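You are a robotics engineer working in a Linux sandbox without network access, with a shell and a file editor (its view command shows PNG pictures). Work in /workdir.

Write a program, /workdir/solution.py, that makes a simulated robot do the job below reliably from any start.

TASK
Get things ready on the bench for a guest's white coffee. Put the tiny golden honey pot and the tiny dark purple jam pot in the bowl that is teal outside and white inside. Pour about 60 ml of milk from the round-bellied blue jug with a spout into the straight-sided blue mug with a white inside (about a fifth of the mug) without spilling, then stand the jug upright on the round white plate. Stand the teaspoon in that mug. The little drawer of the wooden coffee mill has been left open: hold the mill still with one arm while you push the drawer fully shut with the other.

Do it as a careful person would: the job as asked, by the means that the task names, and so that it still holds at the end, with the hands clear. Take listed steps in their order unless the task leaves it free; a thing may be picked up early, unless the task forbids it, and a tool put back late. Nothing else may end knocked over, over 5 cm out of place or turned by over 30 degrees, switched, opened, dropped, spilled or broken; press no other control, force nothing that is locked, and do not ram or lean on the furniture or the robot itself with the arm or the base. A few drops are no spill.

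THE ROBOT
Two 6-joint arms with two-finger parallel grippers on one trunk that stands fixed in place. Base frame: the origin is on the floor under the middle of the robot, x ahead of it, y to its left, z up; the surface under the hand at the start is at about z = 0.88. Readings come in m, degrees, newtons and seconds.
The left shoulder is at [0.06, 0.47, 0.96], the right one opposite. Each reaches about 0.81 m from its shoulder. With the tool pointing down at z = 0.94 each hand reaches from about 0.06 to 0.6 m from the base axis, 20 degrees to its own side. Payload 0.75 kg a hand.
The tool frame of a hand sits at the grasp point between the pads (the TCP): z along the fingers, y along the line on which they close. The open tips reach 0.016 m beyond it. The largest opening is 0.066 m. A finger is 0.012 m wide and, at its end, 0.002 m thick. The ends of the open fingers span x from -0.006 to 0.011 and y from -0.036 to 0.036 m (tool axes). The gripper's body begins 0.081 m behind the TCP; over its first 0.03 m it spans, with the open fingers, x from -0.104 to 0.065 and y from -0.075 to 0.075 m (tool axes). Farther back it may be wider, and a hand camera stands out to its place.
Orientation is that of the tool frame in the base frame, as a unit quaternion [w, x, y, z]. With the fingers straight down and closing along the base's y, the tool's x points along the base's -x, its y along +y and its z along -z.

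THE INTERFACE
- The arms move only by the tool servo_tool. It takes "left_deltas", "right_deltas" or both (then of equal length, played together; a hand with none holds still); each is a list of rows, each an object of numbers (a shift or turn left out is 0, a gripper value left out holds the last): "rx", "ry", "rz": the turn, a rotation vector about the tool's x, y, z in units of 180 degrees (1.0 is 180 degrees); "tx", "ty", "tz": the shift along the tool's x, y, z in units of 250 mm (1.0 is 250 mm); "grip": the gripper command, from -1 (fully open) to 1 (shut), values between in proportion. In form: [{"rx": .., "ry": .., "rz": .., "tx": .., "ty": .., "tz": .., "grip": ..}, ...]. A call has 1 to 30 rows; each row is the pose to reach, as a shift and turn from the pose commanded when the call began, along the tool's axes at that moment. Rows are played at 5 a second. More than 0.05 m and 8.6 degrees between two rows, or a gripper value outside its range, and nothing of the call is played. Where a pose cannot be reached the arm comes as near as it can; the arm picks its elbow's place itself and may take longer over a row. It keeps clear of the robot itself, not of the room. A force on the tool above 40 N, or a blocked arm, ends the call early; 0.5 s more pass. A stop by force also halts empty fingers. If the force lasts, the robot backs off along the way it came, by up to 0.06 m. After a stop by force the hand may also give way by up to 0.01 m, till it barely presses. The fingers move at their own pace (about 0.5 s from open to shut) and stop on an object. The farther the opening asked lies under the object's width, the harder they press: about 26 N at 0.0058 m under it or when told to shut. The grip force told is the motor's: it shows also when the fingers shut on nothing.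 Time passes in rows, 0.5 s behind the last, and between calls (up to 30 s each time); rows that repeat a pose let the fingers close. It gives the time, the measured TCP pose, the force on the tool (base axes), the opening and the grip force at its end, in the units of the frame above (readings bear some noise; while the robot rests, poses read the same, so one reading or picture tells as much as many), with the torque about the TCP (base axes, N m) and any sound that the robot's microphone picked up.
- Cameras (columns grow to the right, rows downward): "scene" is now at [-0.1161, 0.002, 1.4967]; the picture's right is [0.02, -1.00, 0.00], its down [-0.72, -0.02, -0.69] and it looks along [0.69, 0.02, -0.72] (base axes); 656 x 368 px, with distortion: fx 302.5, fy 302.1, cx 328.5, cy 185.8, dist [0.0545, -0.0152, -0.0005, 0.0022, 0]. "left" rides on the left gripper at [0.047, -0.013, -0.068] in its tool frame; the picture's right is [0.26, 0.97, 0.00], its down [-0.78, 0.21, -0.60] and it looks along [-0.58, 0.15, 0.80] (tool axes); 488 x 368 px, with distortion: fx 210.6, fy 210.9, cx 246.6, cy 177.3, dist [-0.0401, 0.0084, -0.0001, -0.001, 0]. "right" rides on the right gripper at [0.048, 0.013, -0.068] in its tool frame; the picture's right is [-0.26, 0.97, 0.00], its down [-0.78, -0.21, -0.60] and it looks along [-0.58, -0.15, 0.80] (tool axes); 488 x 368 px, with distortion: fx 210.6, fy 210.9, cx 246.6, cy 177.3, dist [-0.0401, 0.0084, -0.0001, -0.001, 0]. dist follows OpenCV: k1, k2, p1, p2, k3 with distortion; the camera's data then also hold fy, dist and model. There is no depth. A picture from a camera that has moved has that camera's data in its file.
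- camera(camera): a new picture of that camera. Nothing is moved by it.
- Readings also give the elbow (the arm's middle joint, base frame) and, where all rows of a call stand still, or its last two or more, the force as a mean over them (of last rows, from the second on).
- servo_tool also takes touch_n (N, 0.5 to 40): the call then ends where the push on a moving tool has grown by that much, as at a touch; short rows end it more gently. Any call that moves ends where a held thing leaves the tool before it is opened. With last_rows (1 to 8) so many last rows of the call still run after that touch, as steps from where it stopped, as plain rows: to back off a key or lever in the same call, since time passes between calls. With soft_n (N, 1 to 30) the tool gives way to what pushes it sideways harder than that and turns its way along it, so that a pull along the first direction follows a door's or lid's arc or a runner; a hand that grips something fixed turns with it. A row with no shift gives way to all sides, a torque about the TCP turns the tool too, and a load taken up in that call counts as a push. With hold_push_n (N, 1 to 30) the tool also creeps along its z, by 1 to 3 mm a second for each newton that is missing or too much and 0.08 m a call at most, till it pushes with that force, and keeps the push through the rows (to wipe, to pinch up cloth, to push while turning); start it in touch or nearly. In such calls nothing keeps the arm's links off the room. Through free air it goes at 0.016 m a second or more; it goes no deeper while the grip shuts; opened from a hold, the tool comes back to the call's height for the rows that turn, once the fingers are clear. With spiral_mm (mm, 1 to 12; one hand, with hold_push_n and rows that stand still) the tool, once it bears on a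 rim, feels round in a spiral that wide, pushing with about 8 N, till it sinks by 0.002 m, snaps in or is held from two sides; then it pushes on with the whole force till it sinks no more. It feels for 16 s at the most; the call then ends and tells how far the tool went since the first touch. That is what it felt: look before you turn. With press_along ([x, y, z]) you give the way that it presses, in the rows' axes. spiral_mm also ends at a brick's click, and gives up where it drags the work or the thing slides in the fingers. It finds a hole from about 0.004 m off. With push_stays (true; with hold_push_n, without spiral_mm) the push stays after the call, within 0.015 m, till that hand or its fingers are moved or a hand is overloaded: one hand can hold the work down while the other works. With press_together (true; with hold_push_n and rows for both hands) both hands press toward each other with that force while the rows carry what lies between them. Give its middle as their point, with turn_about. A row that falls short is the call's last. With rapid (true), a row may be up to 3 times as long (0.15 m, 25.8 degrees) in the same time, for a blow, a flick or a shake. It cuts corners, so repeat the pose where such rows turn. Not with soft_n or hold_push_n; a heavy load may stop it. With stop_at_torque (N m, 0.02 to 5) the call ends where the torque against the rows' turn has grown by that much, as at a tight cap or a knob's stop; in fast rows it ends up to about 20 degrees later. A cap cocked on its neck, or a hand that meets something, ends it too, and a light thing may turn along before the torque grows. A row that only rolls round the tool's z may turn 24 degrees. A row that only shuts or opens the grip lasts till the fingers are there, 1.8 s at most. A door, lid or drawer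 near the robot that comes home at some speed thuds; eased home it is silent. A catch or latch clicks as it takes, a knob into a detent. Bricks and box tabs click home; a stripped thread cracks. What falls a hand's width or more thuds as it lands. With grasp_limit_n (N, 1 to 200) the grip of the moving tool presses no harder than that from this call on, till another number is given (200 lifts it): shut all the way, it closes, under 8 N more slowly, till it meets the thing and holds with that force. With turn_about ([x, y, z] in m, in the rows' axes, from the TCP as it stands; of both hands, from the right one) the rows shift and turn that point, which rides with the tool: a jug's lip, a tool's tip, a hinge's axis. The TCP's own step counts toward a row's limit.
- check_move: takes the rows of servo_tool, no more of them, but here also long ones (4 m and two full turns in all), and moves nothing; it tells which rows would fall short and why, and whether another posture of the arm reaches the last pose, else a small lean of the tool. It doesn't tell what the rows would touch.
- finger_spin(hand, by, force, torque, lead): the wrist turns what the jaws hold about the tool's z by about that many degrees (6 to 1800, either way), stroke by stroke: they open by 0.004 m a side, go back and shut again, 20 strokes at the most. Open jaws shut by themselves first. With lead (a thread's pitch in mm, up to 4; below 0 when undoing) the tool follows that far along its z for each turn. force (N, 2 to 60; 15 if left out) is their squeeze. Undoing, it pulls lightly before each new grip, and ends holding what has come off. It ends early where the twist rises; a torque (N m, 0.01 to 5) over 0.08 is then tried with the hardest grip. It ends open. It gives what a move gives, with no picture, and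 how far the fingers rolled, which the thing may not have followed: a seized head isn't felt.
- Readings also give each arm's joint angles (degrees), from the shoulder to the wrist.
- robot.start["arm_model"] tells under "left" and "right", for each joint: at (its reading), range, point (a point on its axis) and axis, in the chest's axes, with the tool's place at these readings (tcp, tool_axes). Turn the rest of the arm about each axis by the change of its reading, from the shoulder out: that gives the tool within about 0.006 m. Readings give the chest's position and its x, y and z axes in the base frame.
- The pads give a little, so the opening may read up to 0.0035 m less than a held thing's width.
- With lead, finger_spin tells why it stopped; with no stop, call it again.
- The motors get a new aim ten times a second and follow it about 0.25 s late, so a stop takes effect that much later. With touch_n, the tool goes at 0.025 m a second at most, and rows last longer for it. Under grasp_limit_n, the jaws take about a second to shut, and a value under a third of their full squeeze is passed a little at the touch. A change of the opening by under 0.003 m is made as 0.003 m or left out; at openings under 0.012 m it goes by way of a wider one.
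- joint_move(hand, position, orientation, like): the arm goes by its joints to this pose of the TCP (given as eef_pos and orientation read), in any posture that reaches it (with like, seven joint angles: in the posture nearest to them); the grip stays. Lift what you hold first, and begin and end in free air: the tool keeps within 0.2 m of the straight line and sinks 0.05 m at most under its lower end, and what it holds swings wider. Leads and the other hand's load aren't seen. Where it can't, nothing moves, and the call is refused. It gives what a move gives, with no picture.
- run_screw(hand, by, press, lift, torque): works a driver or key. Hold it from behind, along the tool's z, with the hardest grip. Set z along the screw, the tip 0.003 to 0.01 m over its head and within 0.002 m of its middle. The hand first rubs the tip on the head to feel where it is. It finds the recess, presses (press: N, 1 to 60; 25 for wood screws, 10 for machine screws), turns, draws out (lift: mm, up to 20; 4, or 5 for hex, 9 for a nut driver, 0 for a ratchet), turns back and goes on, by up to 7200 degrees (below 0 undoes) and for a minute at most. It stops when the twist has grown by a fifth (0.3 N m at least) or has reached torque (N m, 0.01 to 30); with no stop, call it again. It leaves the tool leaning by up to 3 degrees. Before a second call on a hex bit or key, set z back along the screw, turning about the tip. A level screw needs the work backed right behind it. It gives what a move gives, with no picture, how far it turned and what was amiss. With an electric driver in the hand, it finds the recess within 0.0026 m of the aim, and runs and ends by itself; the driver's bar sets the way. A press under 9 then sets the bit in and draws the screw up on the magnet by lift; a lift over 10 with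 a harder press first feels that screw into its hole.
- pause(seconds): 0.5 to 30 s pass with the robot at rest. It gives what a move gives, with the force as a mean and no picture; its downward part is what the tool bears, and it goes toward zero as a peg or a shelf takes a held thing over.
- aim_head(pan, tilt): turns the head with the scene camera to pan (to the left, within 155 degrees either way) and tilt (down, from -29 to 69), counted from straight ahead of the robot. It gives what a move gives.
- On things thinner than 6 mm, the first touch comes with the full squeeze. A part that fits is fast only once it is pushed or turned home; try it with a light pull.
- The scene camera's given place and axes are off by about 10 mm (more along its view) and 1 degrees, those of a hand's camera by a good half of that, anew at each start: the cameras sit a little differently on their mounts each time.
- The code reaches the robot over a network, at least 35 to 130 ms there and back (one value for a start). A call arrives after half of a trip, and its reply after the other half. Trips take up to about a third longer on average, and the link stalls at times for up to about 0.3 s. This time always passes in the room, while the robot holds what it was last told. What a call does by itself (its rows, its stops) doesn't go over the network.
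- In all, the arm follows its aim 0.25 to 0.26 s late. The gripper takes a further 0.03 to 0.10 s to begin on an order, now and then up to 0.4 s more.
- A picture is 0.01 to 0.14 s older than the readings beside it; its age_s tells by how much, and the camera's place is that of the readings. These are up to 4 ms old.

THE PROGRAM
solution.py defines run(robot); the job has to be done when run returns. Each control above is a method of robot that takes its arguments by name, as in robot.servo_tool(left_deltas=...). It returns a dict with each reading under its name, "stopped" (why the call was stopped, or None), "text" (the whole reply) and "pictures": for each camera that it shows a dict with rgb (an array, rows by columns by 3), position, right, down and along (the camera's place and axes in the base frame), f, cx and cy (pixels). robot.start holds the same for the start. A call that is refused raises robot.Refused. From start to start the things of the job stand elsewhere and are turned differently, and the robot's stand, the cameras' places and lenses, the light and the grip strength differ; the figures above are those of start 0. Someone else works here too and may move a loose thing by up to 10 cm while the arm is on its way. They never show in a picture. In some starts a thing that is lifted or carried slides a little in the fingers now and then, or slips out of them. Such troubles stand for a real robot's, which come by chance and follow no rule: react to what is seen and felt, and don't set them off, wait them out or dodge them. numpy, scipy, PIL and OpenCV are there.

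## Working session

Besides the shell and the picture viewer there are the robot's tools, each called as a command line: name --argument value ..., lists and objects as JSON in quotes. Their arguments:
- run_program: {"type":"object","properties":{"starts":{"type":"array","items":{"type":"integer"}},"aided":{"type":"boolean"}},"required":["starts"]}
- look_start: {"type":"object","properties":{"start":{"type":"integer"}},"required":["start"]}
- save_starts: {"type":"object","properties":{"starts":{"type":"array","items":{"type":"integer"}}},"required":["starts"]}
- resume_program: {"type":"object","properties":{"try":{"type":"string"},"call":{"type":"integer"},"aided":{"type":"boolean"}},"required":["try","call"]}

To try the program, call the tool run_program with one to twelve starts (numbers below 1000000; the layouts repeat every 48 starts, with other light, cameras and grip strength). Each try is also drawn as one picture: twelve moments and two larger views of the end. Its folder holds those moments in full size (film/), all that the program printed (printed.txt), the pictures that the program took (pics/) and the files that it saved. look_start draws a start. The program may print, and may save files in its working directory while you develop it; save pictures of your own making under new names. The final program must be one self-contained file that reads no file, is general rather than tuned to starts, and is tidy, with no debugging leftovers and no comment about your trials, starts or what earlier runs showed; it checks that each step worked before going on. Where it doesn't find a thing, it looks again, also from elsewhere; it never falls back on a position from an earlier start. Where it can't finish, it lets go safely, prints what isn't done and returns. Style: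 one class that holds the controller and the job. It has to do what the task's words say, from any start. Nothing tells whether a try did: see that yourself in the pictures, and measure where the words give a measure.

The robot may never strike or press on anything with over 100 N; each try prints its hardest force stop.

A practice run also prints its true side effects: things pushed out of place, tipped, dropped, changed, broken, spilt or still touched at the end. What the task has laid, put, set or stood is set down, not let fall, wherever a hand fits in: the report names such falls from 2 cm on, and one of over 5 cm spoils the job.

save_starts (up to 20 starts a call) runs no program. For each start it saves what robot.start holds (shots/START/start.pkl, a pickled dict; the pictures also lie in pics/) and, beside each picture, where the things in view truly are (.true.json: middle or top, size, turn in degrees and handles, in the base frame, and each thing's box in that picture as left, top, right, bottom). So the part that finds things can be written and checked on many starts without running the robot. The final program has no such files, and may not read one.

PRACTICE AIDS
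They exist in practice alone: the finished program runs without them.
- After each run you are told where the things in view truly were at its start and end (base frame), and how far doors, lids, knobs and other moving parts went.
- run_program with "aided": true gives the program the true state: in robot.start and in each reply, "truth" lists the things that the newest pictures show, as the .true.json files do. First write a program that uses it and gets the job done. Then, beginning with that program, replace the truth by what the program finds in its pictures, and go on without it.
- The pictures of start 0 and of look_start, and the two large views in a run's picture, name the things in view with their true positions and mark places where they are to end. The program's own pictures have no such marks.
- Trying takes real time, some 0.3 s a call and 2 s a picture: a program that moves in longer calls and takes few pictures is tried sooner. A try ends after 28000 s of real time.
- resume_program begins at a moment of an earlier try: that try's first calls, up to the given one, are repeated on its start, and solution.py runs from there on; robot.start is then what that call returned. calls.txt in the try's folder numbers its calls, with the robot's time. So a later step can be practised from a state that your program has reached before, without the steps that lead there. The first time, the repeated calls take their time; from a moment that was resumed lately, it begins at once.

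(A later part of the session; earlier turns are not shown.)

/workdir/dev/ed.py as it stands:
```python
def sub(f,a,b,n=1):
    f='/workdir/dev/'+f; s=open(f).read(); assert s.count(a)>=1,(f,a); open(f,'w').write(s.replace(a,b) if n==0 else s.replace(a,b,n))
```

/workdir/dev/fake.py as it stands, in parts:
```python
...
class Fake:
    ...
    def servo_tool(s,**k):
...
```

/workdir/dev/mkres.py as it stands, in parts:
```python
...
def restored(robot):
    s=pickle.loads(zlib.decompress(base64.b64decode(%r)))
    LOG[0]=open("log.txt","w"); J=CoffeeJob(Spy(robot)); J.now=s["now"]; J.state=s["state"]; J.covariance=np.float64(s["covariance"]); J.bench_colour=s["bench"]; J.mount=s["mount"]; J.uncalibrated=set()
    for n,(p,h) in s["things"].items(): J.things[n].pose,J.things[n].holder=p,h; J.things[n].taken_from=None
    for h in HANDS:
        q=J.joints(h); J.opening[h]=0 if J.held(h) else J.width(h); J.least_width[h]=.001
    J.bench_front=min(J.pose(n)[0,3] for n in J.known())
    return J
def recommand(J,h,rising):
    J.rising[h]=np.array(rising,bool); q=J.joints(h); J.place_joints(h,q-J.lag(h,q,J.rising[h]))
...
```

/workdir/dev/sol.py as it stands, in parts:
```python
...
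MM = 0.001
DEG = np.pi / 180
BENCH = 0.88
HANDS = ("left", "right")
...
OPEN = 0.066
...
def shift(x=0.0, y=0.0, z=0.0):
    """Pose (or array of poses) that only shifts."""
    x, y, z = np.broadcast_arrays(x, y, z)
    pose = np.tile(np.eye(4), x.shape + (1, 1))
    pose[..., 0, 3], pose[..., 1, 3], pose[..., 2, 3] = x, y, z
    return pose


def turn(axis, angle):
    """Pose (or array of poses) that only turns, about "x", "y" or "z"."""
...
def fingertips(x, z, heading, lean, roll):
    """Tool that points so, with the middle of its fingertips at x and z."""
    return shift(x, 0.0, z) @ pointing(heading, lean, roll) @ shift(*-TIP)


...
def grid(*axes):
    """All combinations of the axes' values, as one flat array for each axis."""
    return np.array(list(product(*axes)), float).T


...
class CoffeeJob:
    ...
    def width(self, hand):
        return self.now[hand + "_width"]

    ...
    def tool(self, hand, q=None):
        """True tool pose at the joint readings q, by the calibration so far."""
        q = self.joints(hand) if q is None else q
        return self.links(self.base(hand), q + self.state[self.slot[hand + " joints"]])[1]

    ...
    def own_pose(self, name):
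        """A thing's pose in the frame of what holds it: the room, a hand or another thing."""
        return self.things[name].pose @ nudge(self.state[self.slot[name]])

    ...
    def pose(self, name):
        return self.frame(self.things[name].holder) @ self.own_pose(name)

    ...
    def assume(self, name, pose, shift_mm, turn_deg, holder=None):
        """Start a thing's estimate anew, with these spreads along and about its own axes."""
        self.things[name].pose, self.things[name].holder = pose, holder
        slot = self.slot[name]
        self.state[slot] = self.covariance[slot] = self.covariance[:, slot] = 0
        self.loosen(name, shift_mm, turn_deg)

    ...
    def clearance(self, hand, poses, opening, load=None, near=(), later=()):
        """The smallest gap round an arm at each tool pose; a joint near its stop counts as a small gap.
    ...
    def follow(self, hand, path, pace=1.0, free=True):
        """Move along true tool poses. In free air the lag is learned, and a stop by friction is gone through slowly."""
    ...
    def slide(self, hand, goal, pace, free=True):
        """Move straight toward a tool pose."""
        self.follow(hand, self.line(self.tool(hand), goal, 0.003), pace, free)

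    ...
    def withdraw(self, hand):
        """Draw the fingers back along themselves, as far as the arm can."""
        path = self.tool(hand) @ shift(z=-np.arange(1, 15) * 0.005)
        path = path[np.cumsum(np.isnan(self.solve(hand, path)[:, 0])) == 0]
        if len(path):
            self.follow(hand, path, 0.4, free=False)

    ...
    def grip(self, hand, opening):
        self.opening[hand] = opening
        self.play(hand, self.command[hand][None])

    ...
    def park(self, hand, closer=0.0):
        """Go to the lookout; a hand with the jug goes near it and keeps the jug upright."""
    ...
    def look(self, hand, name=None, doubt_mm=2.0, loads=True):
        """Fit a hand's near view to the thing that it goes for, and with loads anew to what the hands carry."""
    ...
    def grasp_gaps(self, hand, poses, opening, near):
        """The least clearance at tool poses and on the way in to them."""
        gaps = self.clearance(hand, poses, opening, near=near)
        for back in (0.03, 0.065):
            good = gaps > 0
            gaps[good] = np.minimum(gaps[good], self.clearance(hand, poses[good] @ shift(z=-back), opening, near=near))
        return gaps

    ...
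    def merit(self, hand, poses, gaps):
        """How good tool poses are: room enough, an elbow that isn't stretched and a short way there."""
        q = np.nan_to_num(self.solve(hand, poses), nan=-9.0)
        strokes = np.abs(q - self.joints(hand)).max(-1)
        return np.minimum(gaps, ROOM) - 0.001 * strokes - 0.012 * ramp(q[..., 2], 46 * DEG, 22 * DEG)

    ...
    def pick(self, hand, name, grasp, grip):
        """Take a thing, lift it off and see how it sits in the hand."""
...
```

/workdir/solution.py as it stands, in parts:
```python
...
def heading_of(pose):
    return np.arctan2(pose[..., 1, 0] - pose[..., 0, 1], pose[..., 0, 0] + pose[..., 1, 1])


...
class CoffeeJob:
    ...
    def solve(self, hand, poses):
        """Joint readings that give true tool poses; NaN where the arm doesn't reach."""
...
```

View /tmp/a.png

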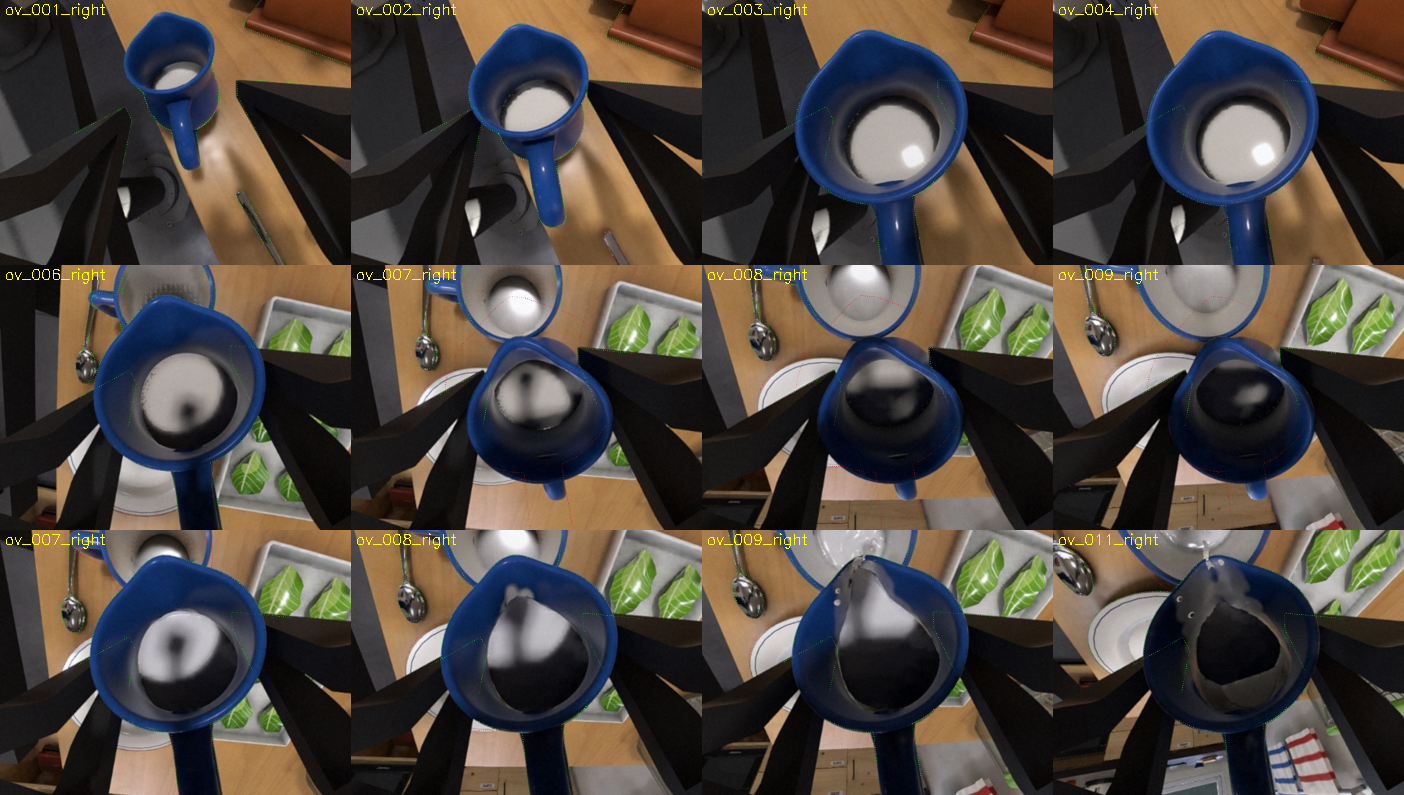

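```bash
cd /workdir; awk '/t=33[5-9]|t=34[0-9]|t=35[0-1]/' runs/021_start138/log.txt | cut -c1-190 | head -30; grep -n "spoon" runs/021_start138/log.txt | grep -v "^.*\[" | cut -c1-200 | tail; grep -n "\[6[0-3]\]" -A3 runs/021_start114/log.txt | cut -c1-200; grep -n "neck\|handle\|jug\|width" dev/fake.py
```

```text
      #226 servo r n=1 t=335.6 p=[0.2666, -0.3573, 1.1704] w=0.0659 g=0.2 F=[0.7, -0.6, -8.5] q=[19, -30, 98, 11, 97, -38]  stops so far: 2, the hardest at 40 N
  [199] t=335.6 cpu=39 scene bowl:0.73 drawer:0.89 mill:0.89 mug:0.80 plate:0.60 
  [200] t=335.6 cpu=39 scene  
  [201] t=335.6 cpu=39 left bowl:0.52 mill:0.75 mug:0.83 plate:0.59 GONE jug
  [202] t=335.6 cpu=39 right bowl:0.62 drawer:0.67 mill:0.73 mug:0.92 
  [203] t=335.6 cpu=40 scene spoon:0.50 
  [204] t=335.6 cpu=40 left bowl:0.52 mill:0.74 mug:0.84 plate:0.59 GONE jug
  [205] t=335.6 cpu=40 right bowl:0.65 drawer:0.67 mill:0.73 mug:0.92 spoon:0.46 
  [206] t=335.6 cpu=41 scene drawer:0.89 mill:0.89 
  [207] t=335.6 cpu=41 left mill:0.74 
  [208] t=335.6 cpu=41 right drawer:0.67 mill:0.73 
 t=335.6 choose spoon right 0.0585 [-0.5   0.   -0.87] [-0.87  0.    0.5 ]
      #230 servo r n=21 t=343.5 p=[0.3924, -0.1961, 0.9369] w=0.0192 g=0.0 F=[-12.5, -8.5, 0.0] q=[27, 14, 101, 31, 63, 91]  stops so far: 2, the hardest at 40 N
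      #231 servo r n=1 t=344.5 p=[0.3921, -0.194, 0.9466] w=0.0192 g=0.0 F=[-1.1, -0.8, -10.2] q=[27, 12, 101, 32, 63, 90]  stops so far: 2, the hardest at 40 N
  [209] t=344.5 cpu=42 right mug:0.94 GONE spoon
 t=344.5 TROUBLE the spoon is not where it was
      #234 servo r n=21 t=350.0 p=[0.2691, -0.3556, 1.1702] w=0.0192 g=0.0 F=[0.0, 2.8, -10.5] q=[20, -29, 98, 11, 96, -37]  stops so far: 2, the hardest at 40 N
      #235 servo r n=1 t=351.0 p=[0.2687, -0.3564, 1.171] w=0.0659 g=0.1 F=[0.9, -0.9, -10.3] q=[20, -29, 98, 11, 97, -37]  stops so far: 2, the hardest at 40 N
  [210] t=351.0 cpu=42 scene bowl:0.73 drawer:0.83 mill:0.91 mug:0.83 plate:0.61 
  [211] t=351.0 cpu=42 scene  
  [212] t=351.0 cpu=43 left bowl:0.54 mill:0.76 mug:0.86 plate:0.62 GONE jug
  [213] t=351.0 cpu=43 right bowl:0.76 drawer:0.64 mill:0.71 mug:0.88 
  [214] t=351.0 cpu=44 scene spoon:0.53 
  [215] t=351.0 cpu=44 left bowl:0.54 mill:0.78 mug:0.86 plate:0.62 GONE jug
  [216] t=351.0 cpu=44 right bowl:0.76 drawer:0.73 mill:0.71 mug:0.90 spoon:0.46 
  [217] t=351.0 cpu=44 scene drawer:0.83 mill:0.91 
  [218] t=351.0 cpu=44 left drawer:0.67 mill:0.78 
  [219] t=351.0 cpu=45 right drawer:0.73 mill:0.71 
 t=351.0 choose spoon right -0.9193 [ 0.  0. -1.] [-1.  0. -0.]
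 t=351.0 TROUBLE no hand has room to move the spoon
389: t=278.2 STEP stand the teaspoon in the mug
415: t=298.4 gripped spoon 0.0044 24.6
453: t=325.1 gripped spoon 0.0076 24.6
478: t=344.5 TROUBLE the spoon is not where it was
494: t=351.0 TROUBLE no hand has room to move the spoon
515: t=363.7 TROUBLE the spoon is not where it was
534: t=378.1 TROUBLE the spoon is not where it was
553: t=392.4 TROUBLE the spoon is not where it was
249:  [60] t=218.7 cpu=11 left spoon:0.63 GONE mug
250-    settle left [-0.3 -0.7  1.4] [[-0.0, -0.0, 0.2, 0.8, 0.0, -0.6], [-0.1, -0.1, 0.0, -0.1, 0.2, -0.4]]
251-      #161 servo l n=1 t=219.8 p=[0.4149, -0.0606, 0.8958] w=0.007 g=33.4 F=[5.5, -3.7, 6.8] q=[49, 43, 64, 34, 46, -57] 
252- t=219.8 gripped spoon 0.007 33.4
--
254:  [61] t=221.0 cpu=12 left mug:0.56 spoon:0.83 
255-      #164 servo l n=30 t=228.0 p=[0.4879, -0.0801, 1.1019] w=0.007 g=33.1 F=[-14.6, 22.9, -7.4] q=[57, 37, 47, -29, 39, -158] 
256-    settle left [ 0.1  0.2 -1. ] [[-0.0, -0.1, 0.2, 0.3, -0.3, -0.6], [-0.2, -0.1, 1.0, 0.3, -0.1, -0.0]]
257:  [62] t=228.0 cpu=12 left plate:0.99 GONE spoon
258-    settle left [-1.2 -0.2  0.9] [[-0.0, -0.1, 0.2, 0.3, -0.3, -0.6], [-0.2, -0.1, 1.0, 0.3, -0.1, -0.0]]
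259-      #166 servo l n=9 t=230.6 p=[0.489, -0.0796, 1.0082] w=0.007 g=33.6 F=[1.7, -2.7, 6.2] q=[57, 39, 62, -42, 25, -142] 
260-      #167 servo l n=1 t=231.4 p=[0.4902, -0.0789, 1.0105] w=0.007 g=33.1 F=[13.1, -20.9, -2.8] q=[57, 38, 62, -43, 25, -141] 
--
262:  [63] t=231.4 cpu=12 left mill:0.62 plate:1.00 spoon:0.54 
263-      #169 servo l n=1 t=232.3 p=[0.4881, -0.0791, 1.0114] w=0.007 g=33.0 F=[13.8, -24.5, -2.3] q=[57, 38, 63, -46, 24, -137] 
264-    settle left [ 0.4 -0.4  0.9] [[0.2, 0.1, -0.2, -0.7, -0.3, -0.6], [-0.1, 0.1, 1.0, 0.3, 0.2, 0.4]]
265-      #170 servo l n=6 t=234.1 p=[0.4868, -0.0788, 0.994] w=0.007 g=32.4 F=[1.5, -3.4, 5.6] q=[57, 39, 65, -51, 23, -132] 
18:            for n,o,r,ww in (('jug',(0,0,.078),.012,.059),('jug',(.039,0,.053),.01,.006),('honey',(0,0,.017),.01,.04),('jam',(0,0,.017),.01,.04),('spoon',(-.065,0,.003),.04,.006),('mill',(0,0,.155),.06,.003),('mill',(0,0,.104),.09,.01)):
20:        s.r[h+'_width']=w
35:    def pause(seconds): R.t+=seconds; R.maxtilt=max(R.maxtilt,tilt_of(J.pose('jug'))/DEG); return R.r
```

```bash
cd /workdir; cat dev/fake.py dev/t_job.py dev/build.py
```

```text
# kinematic stand-in for the robot: checks planning on true layouts, no pictures
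from t_find import *
import sol
class Fake:
    class Refused(Exception): pass
    def __init__(s,i):
        s.start=load(i); s.r=dict(s.start); s.t=0; s.calls=0; s.cmd={}; s.J=None; s.rows=0; s.minq=99; s.maxtilt=0
    def setq(s,h,q): s.r=dict(s.r); s.r[h+'_joint angles']=np.insert(q*SENSE[h]/DEG,2,0).tolist(); s.r['stopped']=None; s.r['time']=round(s.t,1); s.calls+=1; s.minq=min(s.minq,q[2]/DEG); return s.r
    def joint_move(s,hand,position,orientation,like):
        q=np.delete(like,2)*DEG*SENSE[hand]; s.cmd[hand]=s.J.read_tool(hand,q); s.t+=2; return s.setq(hand,q)
    def servo_tool(s,**k):
        h='left' if 'left_deltas' in k else 'right'; rows=k[h+'_deltas']; assert 1<=len(rows)<=30
        P=np.array([np.eye(4)]+[nudge(np.r_[np.array([r['tx'],r['ty'],r['tz']])*.25,np.array([r['rx'],r['ry'],r['rz']])*np.pi]) for r in rows])
        l,a=apart(P[1:],P[:-1]); assert l.max()<.05 and a.max()<8.6*DEG,(l.max(),a.max()/DEG)
        s.cmd[h]=s.cmd[h]@P[-1]; s.t+=.6+.2*len(rows); w=.033*(1-rows[-1]['grip'])
        if w<.001:
            tip=(s.J.tool(h)@shift(*TIP))[:3,3]; w=0
            for n,o,r,ww in (('jug',(0,0,.078),.012,.059),('jug',(.039,0,.053),.01,.006),('honey',(0,0,.017),.01,.04),('jam',(0,0,.017),.01,.04),('spoon',(-.065,0,.003),.04,.006),('mill',(0,0,.155),.06,.003),('mill',(0,0,.104),.09,.01)):
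                if np.linalg.norm((s.J.pose(n)@shift(*o))[:3,3]-tip)<r: w=ww
        s.r[h+'_width']=w
        return s.setq(h,s.last(h))
    def pause(s,seconds): s.t+=seconds; return s.r
    def aim_head(s,pan,tilt): s.r=dict(s.r); s.r['head pan, tilt']=[pan,tilt]; return s.r
def make(i,clutter=True):
    R=Fake(i); J=CoffeeJob(R); R.J=J; T=truth(i)
    for n in NAMES: J.assume(n,truepose(n,T),0,0)
    J.assume('drawer',shift(y=-.06),0,0,'mill')
    J.mount={h:np.linalg.inv(J.read_tool(h,J.joints(h)))@np.r_[np.array([R.start['pictures'][h][k] for k in('right','down','along','position')]).T,[[0,0,0,1]]] for h in HANDS}
    if clutter:
        v=J.view('scene',R.start['pictures']['scene']); J.register(v); J.map_clutter(v)
    play=J.play
    def play2(h,c,**k): R.last=lambda h:c[-1]; play(h,c,**k)
    J.play=play2; J.lag=lambda h,q,r:np.zeros(6)
    J.glance=lambda *a:None; J.survey=lambda *a:[J.park(h) for h in HANDS]; J.look=lambda *a,**k:Record(seen={},gone=[])
    def pause(seconds): R.t+=seconds; R.maxtilt=max(R.maxtilt,tilt_of(J.pose('jug'))/DEG); return R.r
    R.pause=pause; J.milk_in_mug=lambda *a:max(0,(R.maxtilt-61)*4.2)
    J.lettering=J.streak_in_mug=lambda *a:1; J.view=lambda *a:None; J.register=lambda *a:Record(seen={},gone=[])
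    J.begin=lambda:[J.place_joints(h,J.solve(h,J.lookout(h))) for h in HANDS]
    return J,R
from fake import *
import sys,io,contextlib
sol.VERBOSE.clear(); sol.VERBOSE.add('note'); sol.SAVE[0]=False
ids=[int(a) for a in sys.argv[1:] if a!='v'] or range(48)
for i in ids:
    J,R=make(i); t=time.process_time(); o=io.StringIO()
    with contextlib.redirect_stdout(o): J.run()
    L=o.getvalue().splitlines()
    if 'v' in sys.argv: print('\n'.join(L))
    pick=lambda k:[l.split(k)[1] for l in L if k in l]
    n=lambda k,c:' '.join(x.strip()[:c] for x in pick(k))
    print(i,f"t={R.t:.0f} cpu={time.process_time()-t:.0f} q3={R.minq:.0f}",'J',n('choose jug',1),n('pour plan',21).split(']')[0],'S',n('choose spoon',13),'M',n('mill plan',9)[:20],*sorted(set(pick('TROUBLE'))),L[-1] if L[-1]!='All done.' else '',flush=True)
    if 0: print(i,f"t={R.t:.0f} cpu={time.process_time()-t:.0f} q3={R.minq:.0f}",'jug',[x.split()[0] for x in pick('choose jug')],[x[:22] for x in pick('pour plan')],'spoon',[x[:14] for x in pick('choose spoon')],'mill',[x[:14] for x in pick('mill plan')],sorted(set(pick('TROUBLE'))),L[-1] if L[-1]!='All done.' else '',flush=True)
import sys,glob,re
# build.py [experiment.py|final] -> solution.py ; always writes dev/sol.py (importable, with debug)
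src=''.join(open(f).read() for f in sorted(glob.glob('/workdir/dev/src/*.py')))
dbg=open('/workdir/dev/dbg.py').read()
open('/workdir/dev/sol.py','w').write(src+dbg)
if len(sys.argv)>1:
    if sys.argv[1]=='final': out=''.join(l for l in src.splitlines(True) if not l.strip().startswith('self.debug('))
    else: out=src+dbg+(open(sys.argv[1]).read() if sys.argv[1]!='debug' else '')
    open('/workdir/solution.py','w').write(out); compile(out,'solution.py','exec')
```

```bash
cd /workdir; sed -n '413,460p' runs/021_start138/log.txt | grep -v "^  \[.*\(scene\|mill\)" | cut -c1-170; grep -n "gripped\|set down\|TROUBLE\|STEP" runs/021_start138/log.txt | cut -c1-120 | head -32
```

```text
    settle right [ 0.8 -0.   1.2] [[0.2, -0.1, -0.1, -0.1, 0.2, 0.2], [0.2, -0.0, 0.6, 0.2, -0.1, 0.1]]
      #194 servo r n=1 t=298.4 p=[0.3707, -0.1629, 0.8969] w=0.0044 g=24.6 F=[-1.6, -3.9, 6.6] q=[40, 15, 103, 13, 52, -56]  stops so far: 2, the hardest at 40 N
 t=298.4 gripped spoon 0.0044 24.6
      #195 servo r n=3 t=299.6 p=[0.3739, -0.1622, 0.929] w=0.0044 g=24.9 F=[-0.8, -1.4, -10.6] q=[40, 13, 100, 12, 56, -54]  stops so far: 2, the hardest at 40 N
  [191] t=299.6 cpu=38 right spoon:0.97 
      #197 servo r n=28 t=306.0 p=[0.3399, -0.1129, 0.936] w=0.0044 g=25.2 F=[-11.3, -17.1, -4.4] q=[58, 26, 79, -14, 82, 123]  stops so far: 2, the hardest at 40 N
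    settle right [ 0.7 -0.4 -1.4] [[0.1, 0.1, -0.1, 0.2, -0.1, -0.2], [-0.0, -0.0, 0.2, -0.3, -0.1, 0.1]]
  [192] t=306.0 cpu=38 right mug:0.98 spoon:0.83 
      #199 servo r n=1 t=306.9 p=[0.3392, -0.1138, 0.9392] w=0.0044 g=24.8 F=[13.3, 19.2, 1.6] q=[58, 25, 80, -14, 82, 122]  stops so far: 2, the hardest at 40 N
    settle right [ 0.1 -0.1 -0.6] [[-0.0, 0.1, -0.0, 0.2, -0.1, -0.2], [-0.0, -0.0, 0.2, -0.1, -0.2, 0.0]]
      #200 servo r n=2 t=307.9 p=[0.3375, -0.1133, 0.9129] w=0.0044 g=25.7 F=[2.3, 4.2, 5.9] q=[58, 26, 82, -14, 78, 123]  stops so far: 2, the hardest at 40 N
    settle right [-1.7  0.   0.8] [[0.2, -0.0, -0.1, 0.2, -0.1, 0.3], [-0.0, -0.0, 0.2, -0.1, 0.1, 0.0]]
  [193] t=307.9 cpu=38 right spoon:0.83 
      #202 servo r n=1 t=308.9 p=[0.3392, -0.1135, 0.9125] w=0.0044 g=25.0 F=[10.7, 19.8, -1.0] q=[58, 26, 83, -14, 77, 122]  stops so far: 2, the hardest at 40 N
    settle right [ 0.4 -0.1  0.1] [[0.2, -0.0, 0.0, 0.2, -0.1, 0.3], [-0.1, -0.1, 0.2, -0.1, -0.1, -0.3]]
      #203 servo r n=3 t=310.1 p=[0.3399, -0.1136, 0.8991] w=0.0044 g=25.7 F=[3.3, 5.4, 8.5] q=[58, 27, 84, -14, 75, 122]  stops so far: 2, the hardest at 40 N
 t=310.1 set down spoon [325.8 -95.8 879. ] [ 0. -0.  1.]
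      #204 servo r n=1 t=311.1 p=[0.3406, -0.1142, 0.8974] w=0.0194 g=0.2 F=[0.9, 1.9, 6.6] q=[58, 27, 84, -14, 75, 123]  stops so far: 2, the hardest at 40 N
      #205 servo r n=7 t=313.0 p=[0.3321, -0.0997, 0.965] w=0.0194 g=0.2 F=[-0.4, -3.0, -9.9] q=[60, 25, 74, -14, 87, 122]  stops so far: 2, the hardest at 40 N
  [194] t=313.0 cpu=38 right plate:0.48 spoon:0.80 
 t=313.0 choose spoon right 0.0329 [ 0.5   0.   -0.87] [0.87 0.   0.5 ]
      #207 servo r n=9 t=316.0 p=[0.3897, -0.2023, 0.9462] w=0.0262 g=0.0 F=[-16.1, -6.4, -2.9] q=[26, 16, 95, 30, 73, 77]  stops so far: 2, the hardest at 40 N
    settle right [ 0.6 -0.5 -0.5] [[0.2, -0.0, 0.0, -0.2, -0.3, 0.3], [-0.0, -0.1, 0.2, -0.1, -0.1, -0.4]]
  [195] t=316.0 cpu=38 right mug:0.89 spoon:0.80 
      #209 servo r n=1 t=316.9 p=[0.391, -0.1993, 0.9476] w=0.0262 g=0.1 F=[-16.0, -7.8, -4.8] q=[26, 17, 94, 30, 74, 77]  stops so far: 2, the hardest at 40 N
    settle right [ 0.6 -0.2  0.4] [[0.0, -0.1, 0.0, 0.1, -0.4, 0.3], [-0.0, -0.1, 0.3, -0.1, -0.1, -0.2]]
      #210 servo r n=3 t=318.1 p=[0.3807, -0.1845, 0.9155] w=0.0262 g=0.0 F=[4.7, 2.0, 6.8] q=[29, 19, 98, 31, 68, 76]  stops so far: 2, the hardest at 40 N
    settle right [ 0.  -0.6 -0. ] [[-0.0, -0.2, 0.2, 0.1, -0.4, 0.3], [-0.0, -0.1, 0.3, -0.1, -0.2, 0.0]]
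  [196] t=318.1 cpu=38 right mug:1.00 spoon:0.90 
      #212 servo r n=2 t=319.2 p=[0.3745, -0.1711, 0.8923] w=0.0264 g=0.9 F=[7.3, -0.2, 14.6] q=[31, 21, 99, 32, 64, 75]  stops so far: 2, the hardest at 40 N
      #213 servo r n=1 t=320.0 p=[0.3746, -0.1712, 0.8923] w=0.0268 g=1.2 F=[15.4, 6.9, 19.0] q=[31, 21, 99, 33, 63, 74]  stops so far: 2, the hardest at 40 N
      #214 servo r n=1 t=320.8 p=[0.3746, -0.1713, 0.8923] w=0.0268 g=0.9 F=[11.2, 5.1, 20.2] q=[31, 21, 99, 33, 63, 74]  stops so far: 2, the hardest at 40 N
      #215 servo r n=1 t=321.6 p=[0.3746, -0.1716, 0.8921] w=0.0262 g=0.1 F=[14.4, 6.9, 22.3] q=[31, 21, 100, 33, 63, 75]  stops so far: 2, the hardest at 40 N
    settle right [1.4 0.5 3. ] [[0.1, -1.3, -0.7, -0.1, -0.4, -1.9], [-0.2, -0.1, 0.3, 0.5, -0.2, -0.3]]
  [197] t=321.6 cpu=38 right mug:0.92 spoon:0.83 
      #217 servo r n=1 t=322.6 p=[0.3746, -0.1716, 0.8921] w=0.0262 g=0.0 F=[7.1, 4.2, 22.2] q=[31, 21, 100, 33, 63, 75]  stops so far: 2, the hardest at 40 N
      #218 servo r n=1 t=323.3 p=[0.3746, -0.1716, 0.8921] w=0.0262 g=0.3 F=[15.5, 8.1, 25.7] q=[31, 21, 100, 33, 63, 75]  stops so far: 2, the hardest at 40 N
      #219 servo r n=1 t=324.1 p=[0.3744, -0.1718, 0.8922] w=0.0262 g=0.3 F=[14.4, 6.6, 26.6] q=[31, 21, 100, 33, 63, 75]  stops so far: 2, the hardest at 40 N
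    settle right [1.4 1.2 2.1] [[0.1, -1.5, -1.5, -0.1, -0.4, -1.9], [-0.3, -0.1, 0.3, 1.2, 0.0, -0.3]]
      #220 servo r n=1 t=325.1 p=[0.3745, -0.1729, 0.8922] w=0.0076 g=24.6 F=[16.0, 6.9, 28.4] q=[30, 21, 100, 33, 63, 76]  stops so far: 2, the hardest at 40 N
 t=325.1 gripped spoon 0.0076 24.6
      #221 servo r n=3 t=326.3 p=[0.3747, -0.1755, 0.9197] w=0.0074 g=24.9 F=[-2.9, -0.4, -9.5] q=[31, 18, 97, 30, 68, 80]  stops so far: 2, the hardest at 40 N
  [198] t=326.3 cpu=39 right mug:1.00 spoon:0.92 
      #223 servo r n=20 t=329.1 p=[0.3855, -0.1714, 1.0562] w=0.0 g=18.8 F=[5.8, 5.8, 6.2] q=[40, 9, 80, 6, 81, 103] stopped in row 7 (right hand): the held thing left th
      #224 joint r n=0 t=329.8 p=[0.3843, -0.1721, 1.0534] w=0.0 g=18.4 F=[6.2, 5.3, 8.5] q=[40, 9, 80, 6, 81, 103]  stops so far: 2, the hardest at 40 N
 t=329.8 TROUBLE the right arm was stopped in row 7 (right hand): the held thing left the tool
      #225 servo r n=19 t=334.2 p=[0.2682, -0.3564, 1.1691] w=0.0 g=18.5 F=[0.9, 3.2, -9.7] q=[19, -29, 98, 11, 96, -38]  stops so far: 2, the hardest at 40 N
    settle right [-1.8 -0.1  1.6] [[0.1, -1.5, -1.5, 0.0, 0.0, -0.4], [-0.1, -0.3, 0.0, -0.2, 0.0, -0.0]]
5: t=4.1 STEP put the honey pot in the bowl
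37: t=22.1 gripped honey 0.0378 24.7
50: t=31.2 set down honey [-12.8  13.7   8.6] [-0. -0.  1.]
55: t=34.2 STEP put the jam pot in the bowl
69: t=41.0 gripped jam 0.0382 25.2
82: t=49.8 set down jam [ 17.2 -18.1  10.7] [0. 0. 1.]
87: t=52.8 STEP pour the milk
111: t=67.1 gripped jug 0.0089 25.2
176: t=205.1 TROUBLE the mug is not where it was
183: t=227.8 TROUBLE the right arm was stopped in row 8 (right hand): the held thing left the tool
230: t=248.1 TROUBLE cannot find the jug
286: t=274.5 TROUBLE no hand has room to move the jug
303: t=278.2 TROUBLE no hand has room to move the jug
317: t=278.2 TROUBLE no hand has room to move the jug
331: t=278.2 TROUBLE no hand has room to move the jug
332: t=278.2 STEP stand the jug on the plate
346: t=278.2 TROUBLE no hand has room to move the jug
360: t=278.2 TROUBLE no hand has room to move the jug
374: t=278.2 TROUBLE no hand has room to move the jug
388: t=278.2 TROUBLE no hand has room to move the jug
389: t=278.2 STEP stand the teaspoon in the mug
415: t=298.4 gripped spoon 0.0044 24.6
429: t=310.1 set down spoon [325.8 -95.8 879. ] [ 0. -0.  1.]
453: t=325.1 gripped spoon 0.0076 24.6
458: t=329.8 TROUBLE the right arm was stopped in row 7 (right hand): the held thing left the tool
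478: t=344.5 TROUBLE the spoon is not where it was
494: t=351.0 TROUBLE no hand has room to move the spoon
515: t=363.7 TROUBLE the spoon is not where it was
534: t=378.1 TROUBLE the spoon is not where it was
553: t=392.4 TROUBLE the spoon is not where it was
554: t=392.4 STEP shut the mill's drawer
592: t=416.0 gripped mill 0.0177 24.8
```

```bash
cd /workdir/dev; cat > x_margin.py <<'E'
VARIANTS=[(55,22,79,0),(45,17,79,0),(65,24,78,0),(55,16,79,0),(55,22,76,0),(55,22,79,-25)]
def run(robot):
    J=restored(robot); h="right"
    def true():
        T=[t for t in robot.camera(camera=h).get("truth",[]) if "jug" in t["name"]]
        return T[0]["tilt"] if T else -1
    for k in HANDS: recommand(J,k,[0,0,0,1,1,1])
    J.park("left")
    home=J.pose("jug").copy()
    for LEAN,L,ZC,D in VARIANTS:
        G=fingertips(0,ZC*MM,np.pi+D*DEG,LEAN*DEG,np.pi)@shift(z=L*MM)
        try:
            J.pick(h,"jug",G,Record(opening=OPEN,widths=(0.05,0.0655)))
        except RuntimeError as e:
            print(LEAN,L,ZC,D,e); continue
        own=J.own_pose("jug"); out=[J.width(h)]
        def at(t,up=.018): return shift(z=up)@home@shift(z=.07)@turn("y",-np.asarray(t)*DEG)@shift(z=-.07)
        J.slide(h,at(0)@np.linalg.inv(own),.3)
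        J.follow(h,at(np.arange(1,46))@np.linalg.inv(own),.4); t0=true(); out.append(t0); last=t0
        for F in (18,14,11,9,7):
            J.now=robot.servo_tool(right_deltas=[{"grip":1}]*5,grasp_limit_n=F); last=true(); out.append((J.now["right_gripper_force"],last,J.width(h)))
            if t0-last>5: break
        J.now=robot.servo_tool(right_deltas=[{"grip":1}]*3,grasp_limit_n=200)
        print(LEAN,L,ZC,D,out)
        back=t0-true()
        J.follow(h,at(np.linspace(45,back,30))@np.linalg.inv(own),.4)
        J.slide(h,at(back,-.001)@np.linalg.inv(own),.12,free=False); J.grip(h,OPEN)
        J.assume("jug",home,(8,8,.2),(.05,.05,6)); J.withdraw(h); J.look(h,"jug",8)
E
python3 mkres.py 021_start138 28 x_margin.py
```

```text
call 50 time 52.8
```

resume_program --try "021_start138" --call 50 --aided true

```text
start 138: the program crashed; ended at 118 s after 57 calls; force stops 0; side effects: milk jug is still touched; picture: runs/029_start138/film.png
truly, at the start (base frame, m): small honey pot middle [0.355, 0.187, 0.9], turned 73.0 degrees; bowl top [0.486, 0.419, 0.887], turned 179.0 degrees; small jam pot middle [0.467, 0.308, 0.9], turned 94.0 degrees; milk jug middle [0.358, 0.011, 0.93], turned -106.0 degrees; blue mug middle [0.461, -0.13, 0.924], turned 180.0 degrees; plate top [0.46, -0.31, 0.885], turned 0.0 degrees; coffee mill middle [0.591, 0.072, 0.978], turned -152.0 degrees; coffee mill drawer middle [0.558, 0.134, 0.921], slid to 0.06 (shut 0.0, open 0.075); teaspoon middle [0.37, -0.15, 0.887], turned -90.0 degrees; coffee mill crank middle [0.538, 0.044, 1.101], turned to 0.0 degrees (shut 0.0, open 360.0); plate middle [0.46, -0.31, 0.891], turned 0.0 degrees; teal breakfast bowl middle [0.486, 0.419, 0.911], turned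 179.0 degrees; orange half middle [0.631, 0.238, 0.912], turned 8.0 degrees
truly, at the end (base frame, m): small honey pot middle [0.472, 0.433, 0.908], turned 148.0 degrees; bowl top [0.486, 0.419, 0.887], turned 179.0 degrees; small jam pot middle [0.501, 0.403, 0.91], turned 138.0 degrees; milk jug middle [0.357, 0.007, 0.944], turned -105.0 degrees; blue mug middle [0.461, -0.13, 0.924], turned 180.0 degrees; plate top [0.46, -0.31, 0.885], turned 0.0 degrees; coffee mill middle [0.591, 0.072, 0.978], turned -152.0 degrees; coffee mill drawer middle [0.558, 0.134, 0.921], slid to 0.06 (shut 0.0, open 0.075); teaspoon middle [0.37, -0.15, 0.887], turned -90.0 degrees; coffee mill crank middle [0.538, 0.044, 1.101], turned to 0.0 degrees (shut 0.0, open 360.0); lettuce leaf middle [0.627, -0.128, 0.894], turned -92.0 degrees; orange half middle [0.631, 0.238, 0.912], turned 8.0 degrees; plate middle [0.46, -0.31, 0.891], turned 0.0 degrees; teal breakfast bowl middle [0.486, 0.419, 0.911], turned 179.0 degrees; lettuce leaf middle [0.628, -0.22, 0.894], turned -89.0 degrees; lettuce leaf middle [0.702, -0.128, 0.892], turned -82.0 degrees
truly, parts that move: coffee mill drawer slides from 0 (shut) to 75 (open) mm: 60 at the start, 60 to 60 on the way, 60 at the end; coffee mill crank turns from 0 (shut) to 360 (open) degrees: 0 at the start, 0 to 0 on the way, 0 at the end
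55 22 79 0 [0.0604, 7, (15.6, 7, 0.0534), (15.6, 7, 0.0534), (10.5, 7, 0.0536), (10.1, 7, 0.0536), (7.7, 6, 0.0536)]
Traceback (most recent call last):
  File "solution.py", line 1843, in run
    J.follow(h,at(np.arange(1,46))@np.linalg.inv(own),.4); t0=true(); out.append(t0); last=t0
    ~~~~~~~~^^^^^^^^^^^^^^^^^^^^^^^^^^^^^^^^^^^^^^^^^^^^^
  File "solution.py", line 1049, in follow
    raise RuntimeError(f"the {hand} arm does not reach")
RuntimeError: the right arm does not reach
```

```bash
cd /workdir/dev
cat > x_margin.py <<'E'
VARIANTS=[(55,18,85,0),(68,20,83,0),(55,12,85,0),(45,14,87,0),(75,18,81,0),(55,22,74,0),(62,26,84,0)]
def run(robot):
    J=restored(robot); h="right"
    def true():
        T=[t for t in robot.camera(camera=h).get("truth",[]) if "jug" in t["name"]]
        return T[0] if T else None
    for k in HANDS: recommand(J,k,[0,0,0,1,1,1])
    J.park("left")
    home=J.pose("jug").copy()
    for LEAN,L,ZC,D in VARIANTS:
        G=fingertips(0,ZC*MM,np.pi+D*DEG,LEAN*DEG,np.pi)@shift(z=L*MM)
        def at(p,t,up=.018): return shift(z=up)@p@shift(z=.07)@turn("y",-np.asarray(t)*DEG)@shift(z=-.07)
        dx,dy,da=grid(np.arange(-6,7,2)*.01,np.arange(-10,3,2)*.01,np.arange(-40,41,10)*DEG)
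        P=shift(dx,dy)@home@turn("z",da)
        gaps=np.min([J.clearance(h,at(P,t)@G,.06,("jug",np.linalg.inv(G)),near=("spoon",)) for t in (0,25,47)],0)
        m=J.merit(h,at(P,47)@G,gaps)-.02*np.hypot(dx,dy)-.002*np.abs(da); m[gaps<0]=-1; p=P[m.argmax()]
        g0=J.grasp_gaps(h,(J.pose("jug")@G)[None],OPEN,("jug","bench"))[0]
        if m.max()<-.5 or g0<0: print(LEAN,L,ZC,"no room",m.max(),g0); continue
        try:
            J.pick(h,"jug",G,Record(opening=OPEN,widths=(0.05,0.0655)))
        except RuntimeError as e:
            print(LEAN,L,ZC,D,e); continue
        own=J.own_pose("jug"); out=[J.width(h),((np.linalg.inv(own)@np.linalg.inv(G))[:3,3]*1e3).round(1).tolist()]; back=np.linalg.inv(own)
        J.slide(h,at(p,0)@back,.3)
        J.follow(h,at(p,np.arange(1,47))@back,.4); last=true()["tilt"]; out.append((last,J.width(h)))
        for F in (18,14,11,9,7):
            if last<41: break
            J.now=robot.servo_tool(right_deltas=[{"grip":1}]*5,grasp_limit_n=F); last=true()["tilt"]; out.append((J.now["right_gripper_force"],last,J.width(h)))
        J.now=robot.servo_tool(right_deltas=[{"grip":1}]*3,grasp_limit_n=200)
        print(LEAN,L,ZC,D,out)
        b=46-true()["tilt"]
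        J.follow(h,at(p,np.linspace(46,b,30))@back,.4)
        try: J.slide(h,at(home,b,.022)@back,.3)
        except RuntimeError as e: print(e)
        J.slide(h,shift(z=.929-true()["centre"][2])@J.tool(h),.12,free=False); J.grip(h,OPEN)
        T=true(); J.assume("jug",shift(T["centre"][0],T["centre"][1],BENCH)@turn("z",T["yaw"]*DEG)@shift(-.0196),(8,8,.2),(.05,.05,6)); J.withdraw(h); J.look(h,"jug",8)
E
python3 mkres.py 021_start138 28 x_margin.py
```

```text
call 50 time 52.8
```

resume_program --try "021_start138" --call 50 --aided true

```text
start 138: the program crashed; ended at 70 s after 15 calls; force stops 0; side effects: milk jug is still touched; picture: runs/030_start138/film.png
truly, at the start (base frame, m): small honey pot middle [0.355, 0.187, 0.9], turned 73.0 degrees; bowl top [0.486, 0.419, 0.887], turned 179.0 degrees; small jam pot middle [0.467, 0.308, 0.9], turned 94.0 degrees; milk jug middle [0.358, 0.011, 0.93], turned -106.0 degrees; blue mug middle [0.461, -0.13, 0.924], turned 180.0 degrees; plate top [0.46, -0.31, 0.885], turned 0.0 degrees; coffee mill middle [0.591, 0.072, 0.978], turned -152.0 degrees; coffee mill drawer middle [0.558, 0.134, 0.921], slid to 0.06 (shut 0.0, open 0.075); teaspoon middle [0.37, -0.15, 0.887], turned -90.0 degrees; coffee mill crank middle [0.538, 0.044, 1.101], turned to 0.0 degrees (shut 0.0, open 360.0); plate middle [0.46, -0.31, 0.891], turned 0.0 degrees; teal breakfast bowl middle [0.486, 0.419, 0.911], turned 179.0 degrees; orange half middle [0.631, 0.238, 0.912], turned 8.0 degrees
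truly, at the end (base frame, m): small honey pot middle [0.472, 0.433, 0.908], turned 148.0 degrees; bowl top [0.486, 0.419, 0.887], turned 179.0 degrees; small jam pot middle [0.501, 0.403, 0.91], turned 138.0 degrees; milk jug middle [0.358, 0.01, 0.952], turned -106.0 degrees; blue mug middle [0.461, -0.13, 0.924], turned 180.0 degrees; plate top [0.46, -0.31, 0.885], turned 0.0 degrees; coffee mill middle [0.591, 0.072, 0.978], turned -152.0 degrees; coffee mill drawer middle [0.558, 0.134, 0.921], slid to 0.06 (shut 0.0, open 0.075); teaspoon middle [0.37, -0.15, 0.887], turned -90.0 degrees; coffee mill crank middle [0.538, 0.044, 1.101], turned to 0.0 degrees (shut 0.0, open 360.0); lettuce leaf middle [0.627, -0.128, 0.894], turned -92.0 degrees; orange half middle [0.631, 0.238, 0.912], turned 8.0 degrees; teal breakfast bowl middle [0.486, 0.419, 0.911], turned 179.0 degrees; plate middle [0.46, -0.31, 0.891], turned 0.0 degrees; lettuce leaf middle [0.628, -0.22, 0.894], turned -89.0 degrees; lettuce leaf middle [0.702, -0.128, 0.892], turned -82.0 degrees
truly, parts that move: coffee mill drawer slides from 0 (shut) to 75 (open) mm: 60 at the start, 60 to 60 on the way, 60 at the end; coffee mill crank turns from 0 (shut) to 360 (open) degrees: 0 at the start, 0 to 0 on the way, 0 at the end
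Traceback (most recent call last):
  File "solution.py", line 1848, in run
    J.slide(h,at(p,0)@back,.3)
    ~~~~~~~^^^^^^^^^^^^^^^^^^^
  File "solution.py", line 1075, in slide
    self.follow(hand, self.line(self.tool(hand), goal, 0.003), pace, free)
    ~~~~~~~~~~~^^^^^^^^^^^^^^^^^^^^^^^^^^^^^^^^^^^^^^^^^^^^^^^^^^^^^^^^^^^
  File "solution.py", line 1049, in follow
    raise RuntimeError(f"the {hand} arm does not reach")
RuntimeError: the right arm does not reach
```

```bash
cd /workdir/dev; python3 - <<'E'
from ed import sub
sub('x_margin.py','''for t in (0,25,47)],0)
''','''for t in (0,8,16,25,36,47)]+[J.clearance(h,at(shift(s*dx,s*dy)@home@turn("z",s*da),0)@G,.06,("jug",np.linalg.inv(G)),near=("spoon",)) for s in (.2,.4,.6,.8)],0)
''')
sub('x_margin.py','m[gaps<0]=-1','m[gaps<.004]=-1')
E
python3 mkres.py 021_start138 28 x_margin.py
cat > /tmp/t.py <<'E'
import sys; sys.path.insert(0,'/workdir')
import os; os.chdir('/tmp')
from solution import *
import solution
class R: start={}; Refused=Exception
J=restored(R()); h='right'; home=J.pose('jug')
print(home[:3,3],heading_of(home)/DEG)
for LEAN,L,ZC,D in VARIANTS:
  for D in (-25,0,25):
        G=fingertips(0,ZC*MM,np.pi+D*DEG,LEAN*DEG,np.pi)@shift(z=L*MM)
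        def at(p,t,up=.018): return shift(z=up)@p@shift(z=.07)@turn("y",-np.asarray(t)*DEG)@shift(z=-.07)
        dx,dy,da=grid(np.arange(-6,7,2)*.01,np.arange(-10,3,2)*.01,np.arange(-40,41,10)*DEG)
        P=shift(dx,dy)@home@turn("z",da)
        gaps=np.min([J.clearance(h,at(P,t)@G,.06,("jug",np.linalg.inv(G)),near=("spoon",)) for t in (0,8,16,25,36,47)]+[J.clearance(h,at(shift(s*dx,s*dy)@home@turn("z",s*da),0)@G,.06,("jug",np.linalg.inv(G)),near=("spoon",)) for s in (.2,.4,.6,.8)],0)
        m=J.merit(h,at(P,47)@G,gaps)-.02*np.hypot(dx,dy)-.002*np.abs(da); m[gaps<0.004]=-1; i=m.argmax()
        print(LEAN,L,ZC,D,m.max().round(4),dx[i],dy[i],round(da[i]/DEG),J.grasp_gaps(h,(home@G)[None],OPEN,("jug","bench")).round(3),(J.solve(h,home@G)/DEG).round())
E
python3 /tmp/t.py
```

```text
call 50 time 52.8
[0.36350122 0.02542036 0.87993733] -106.28369827014022
55 18 85 -25 0.0027 0.0 -0.04 -10 [0.] [  63.   21.   99.  -61.   12. -110.]
55 18 85 0 0.0017 -0.02 -0.02 0 [0.012] [ 54.  21.  98.  63.  17. 107.]
55 18 85 25 0.0012 -0.06 -0.04 0 [-0.001] [46. 29. 86. 62. 45. 91.]
68 20 83 -25 0.0036 0.0 0.0 -10 [0.006] [  64.   22.  106. -138.   19.  -34.]
68 20 83 0 0.0023 0.0 0.0 0 [0.002] [ 53.  23. 105. 122.  22.  47.]
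68 20 83 25 0.0023 -0.02 0.0 0 [-0.] [44. 30. 92. 86. 48. 69.]
55 12 85 -25 0.0027 0.0 -0.04 -10 [0.001] [  63.   20.  100.  -61.   12. -110.]
55 12 85 0 0.0017 -0.02 -0.02 0 [0.013] [ 53.  20.  99.  63.  17. 107.]
55 12 85 25 0.0012 -0.06 -0.04 0 [-0.004] [46. 28. 86. 62. 46. 91.]
45 14 87 -25 0.0023 -0.06 -0.04 0 [0.03] [  63.   21.   91.  -24.   24. -148.]
45 14 87 0 0.0008 0.0 -0.08 0 [0.031] [ 55.  22.  90.  28.  27. 141.]
45 14 87 25 0.0009 -0.04 -0.08 0 [0.009] [ 48.  29.  79.  44.  49. 108.]
75 18 81 -25 0.0038 0.0 0.0 0 [-0.003] [  64.   24.  109. -151.   29.  -21.]
75 18 81 0 0.0024 0.0 0.0 0 [-0.003] [ 52.  25. 108. 137.  31.  32.]
75 18 81 25 -1.0 -0.06 -0.1 -40 [-0.017] [43. 32. 94. 96. 52. 58.]
55 22 74 -25 0.0031 0.0 -0.02 -10 [-1.] [nan nan nan nan nan nan]
55 22 74 0 0.0019 0.0 -0.02 0 [0.007] [ 54.  23.  98.  68.  16. 102.]
55 22 74 25 0.0014 -0.06 -0.02 0 [-0.014] [47. 30. 86. 64. 44. 89.]
62 26 84 -25 0.003 -0.02 0.0 -10 [0.001] [  63.   22.  102. -112.   12.  -60.]
62 26 84 0 0.0023 0.0 0.0 0 [0.005] [ 53.  23. 101.  99.  17.  71.]
62 26 84 25 0.0018 -0.04 -0.02 0 [-0.012] [46. 30. 88. 75. 45. 79.]
```

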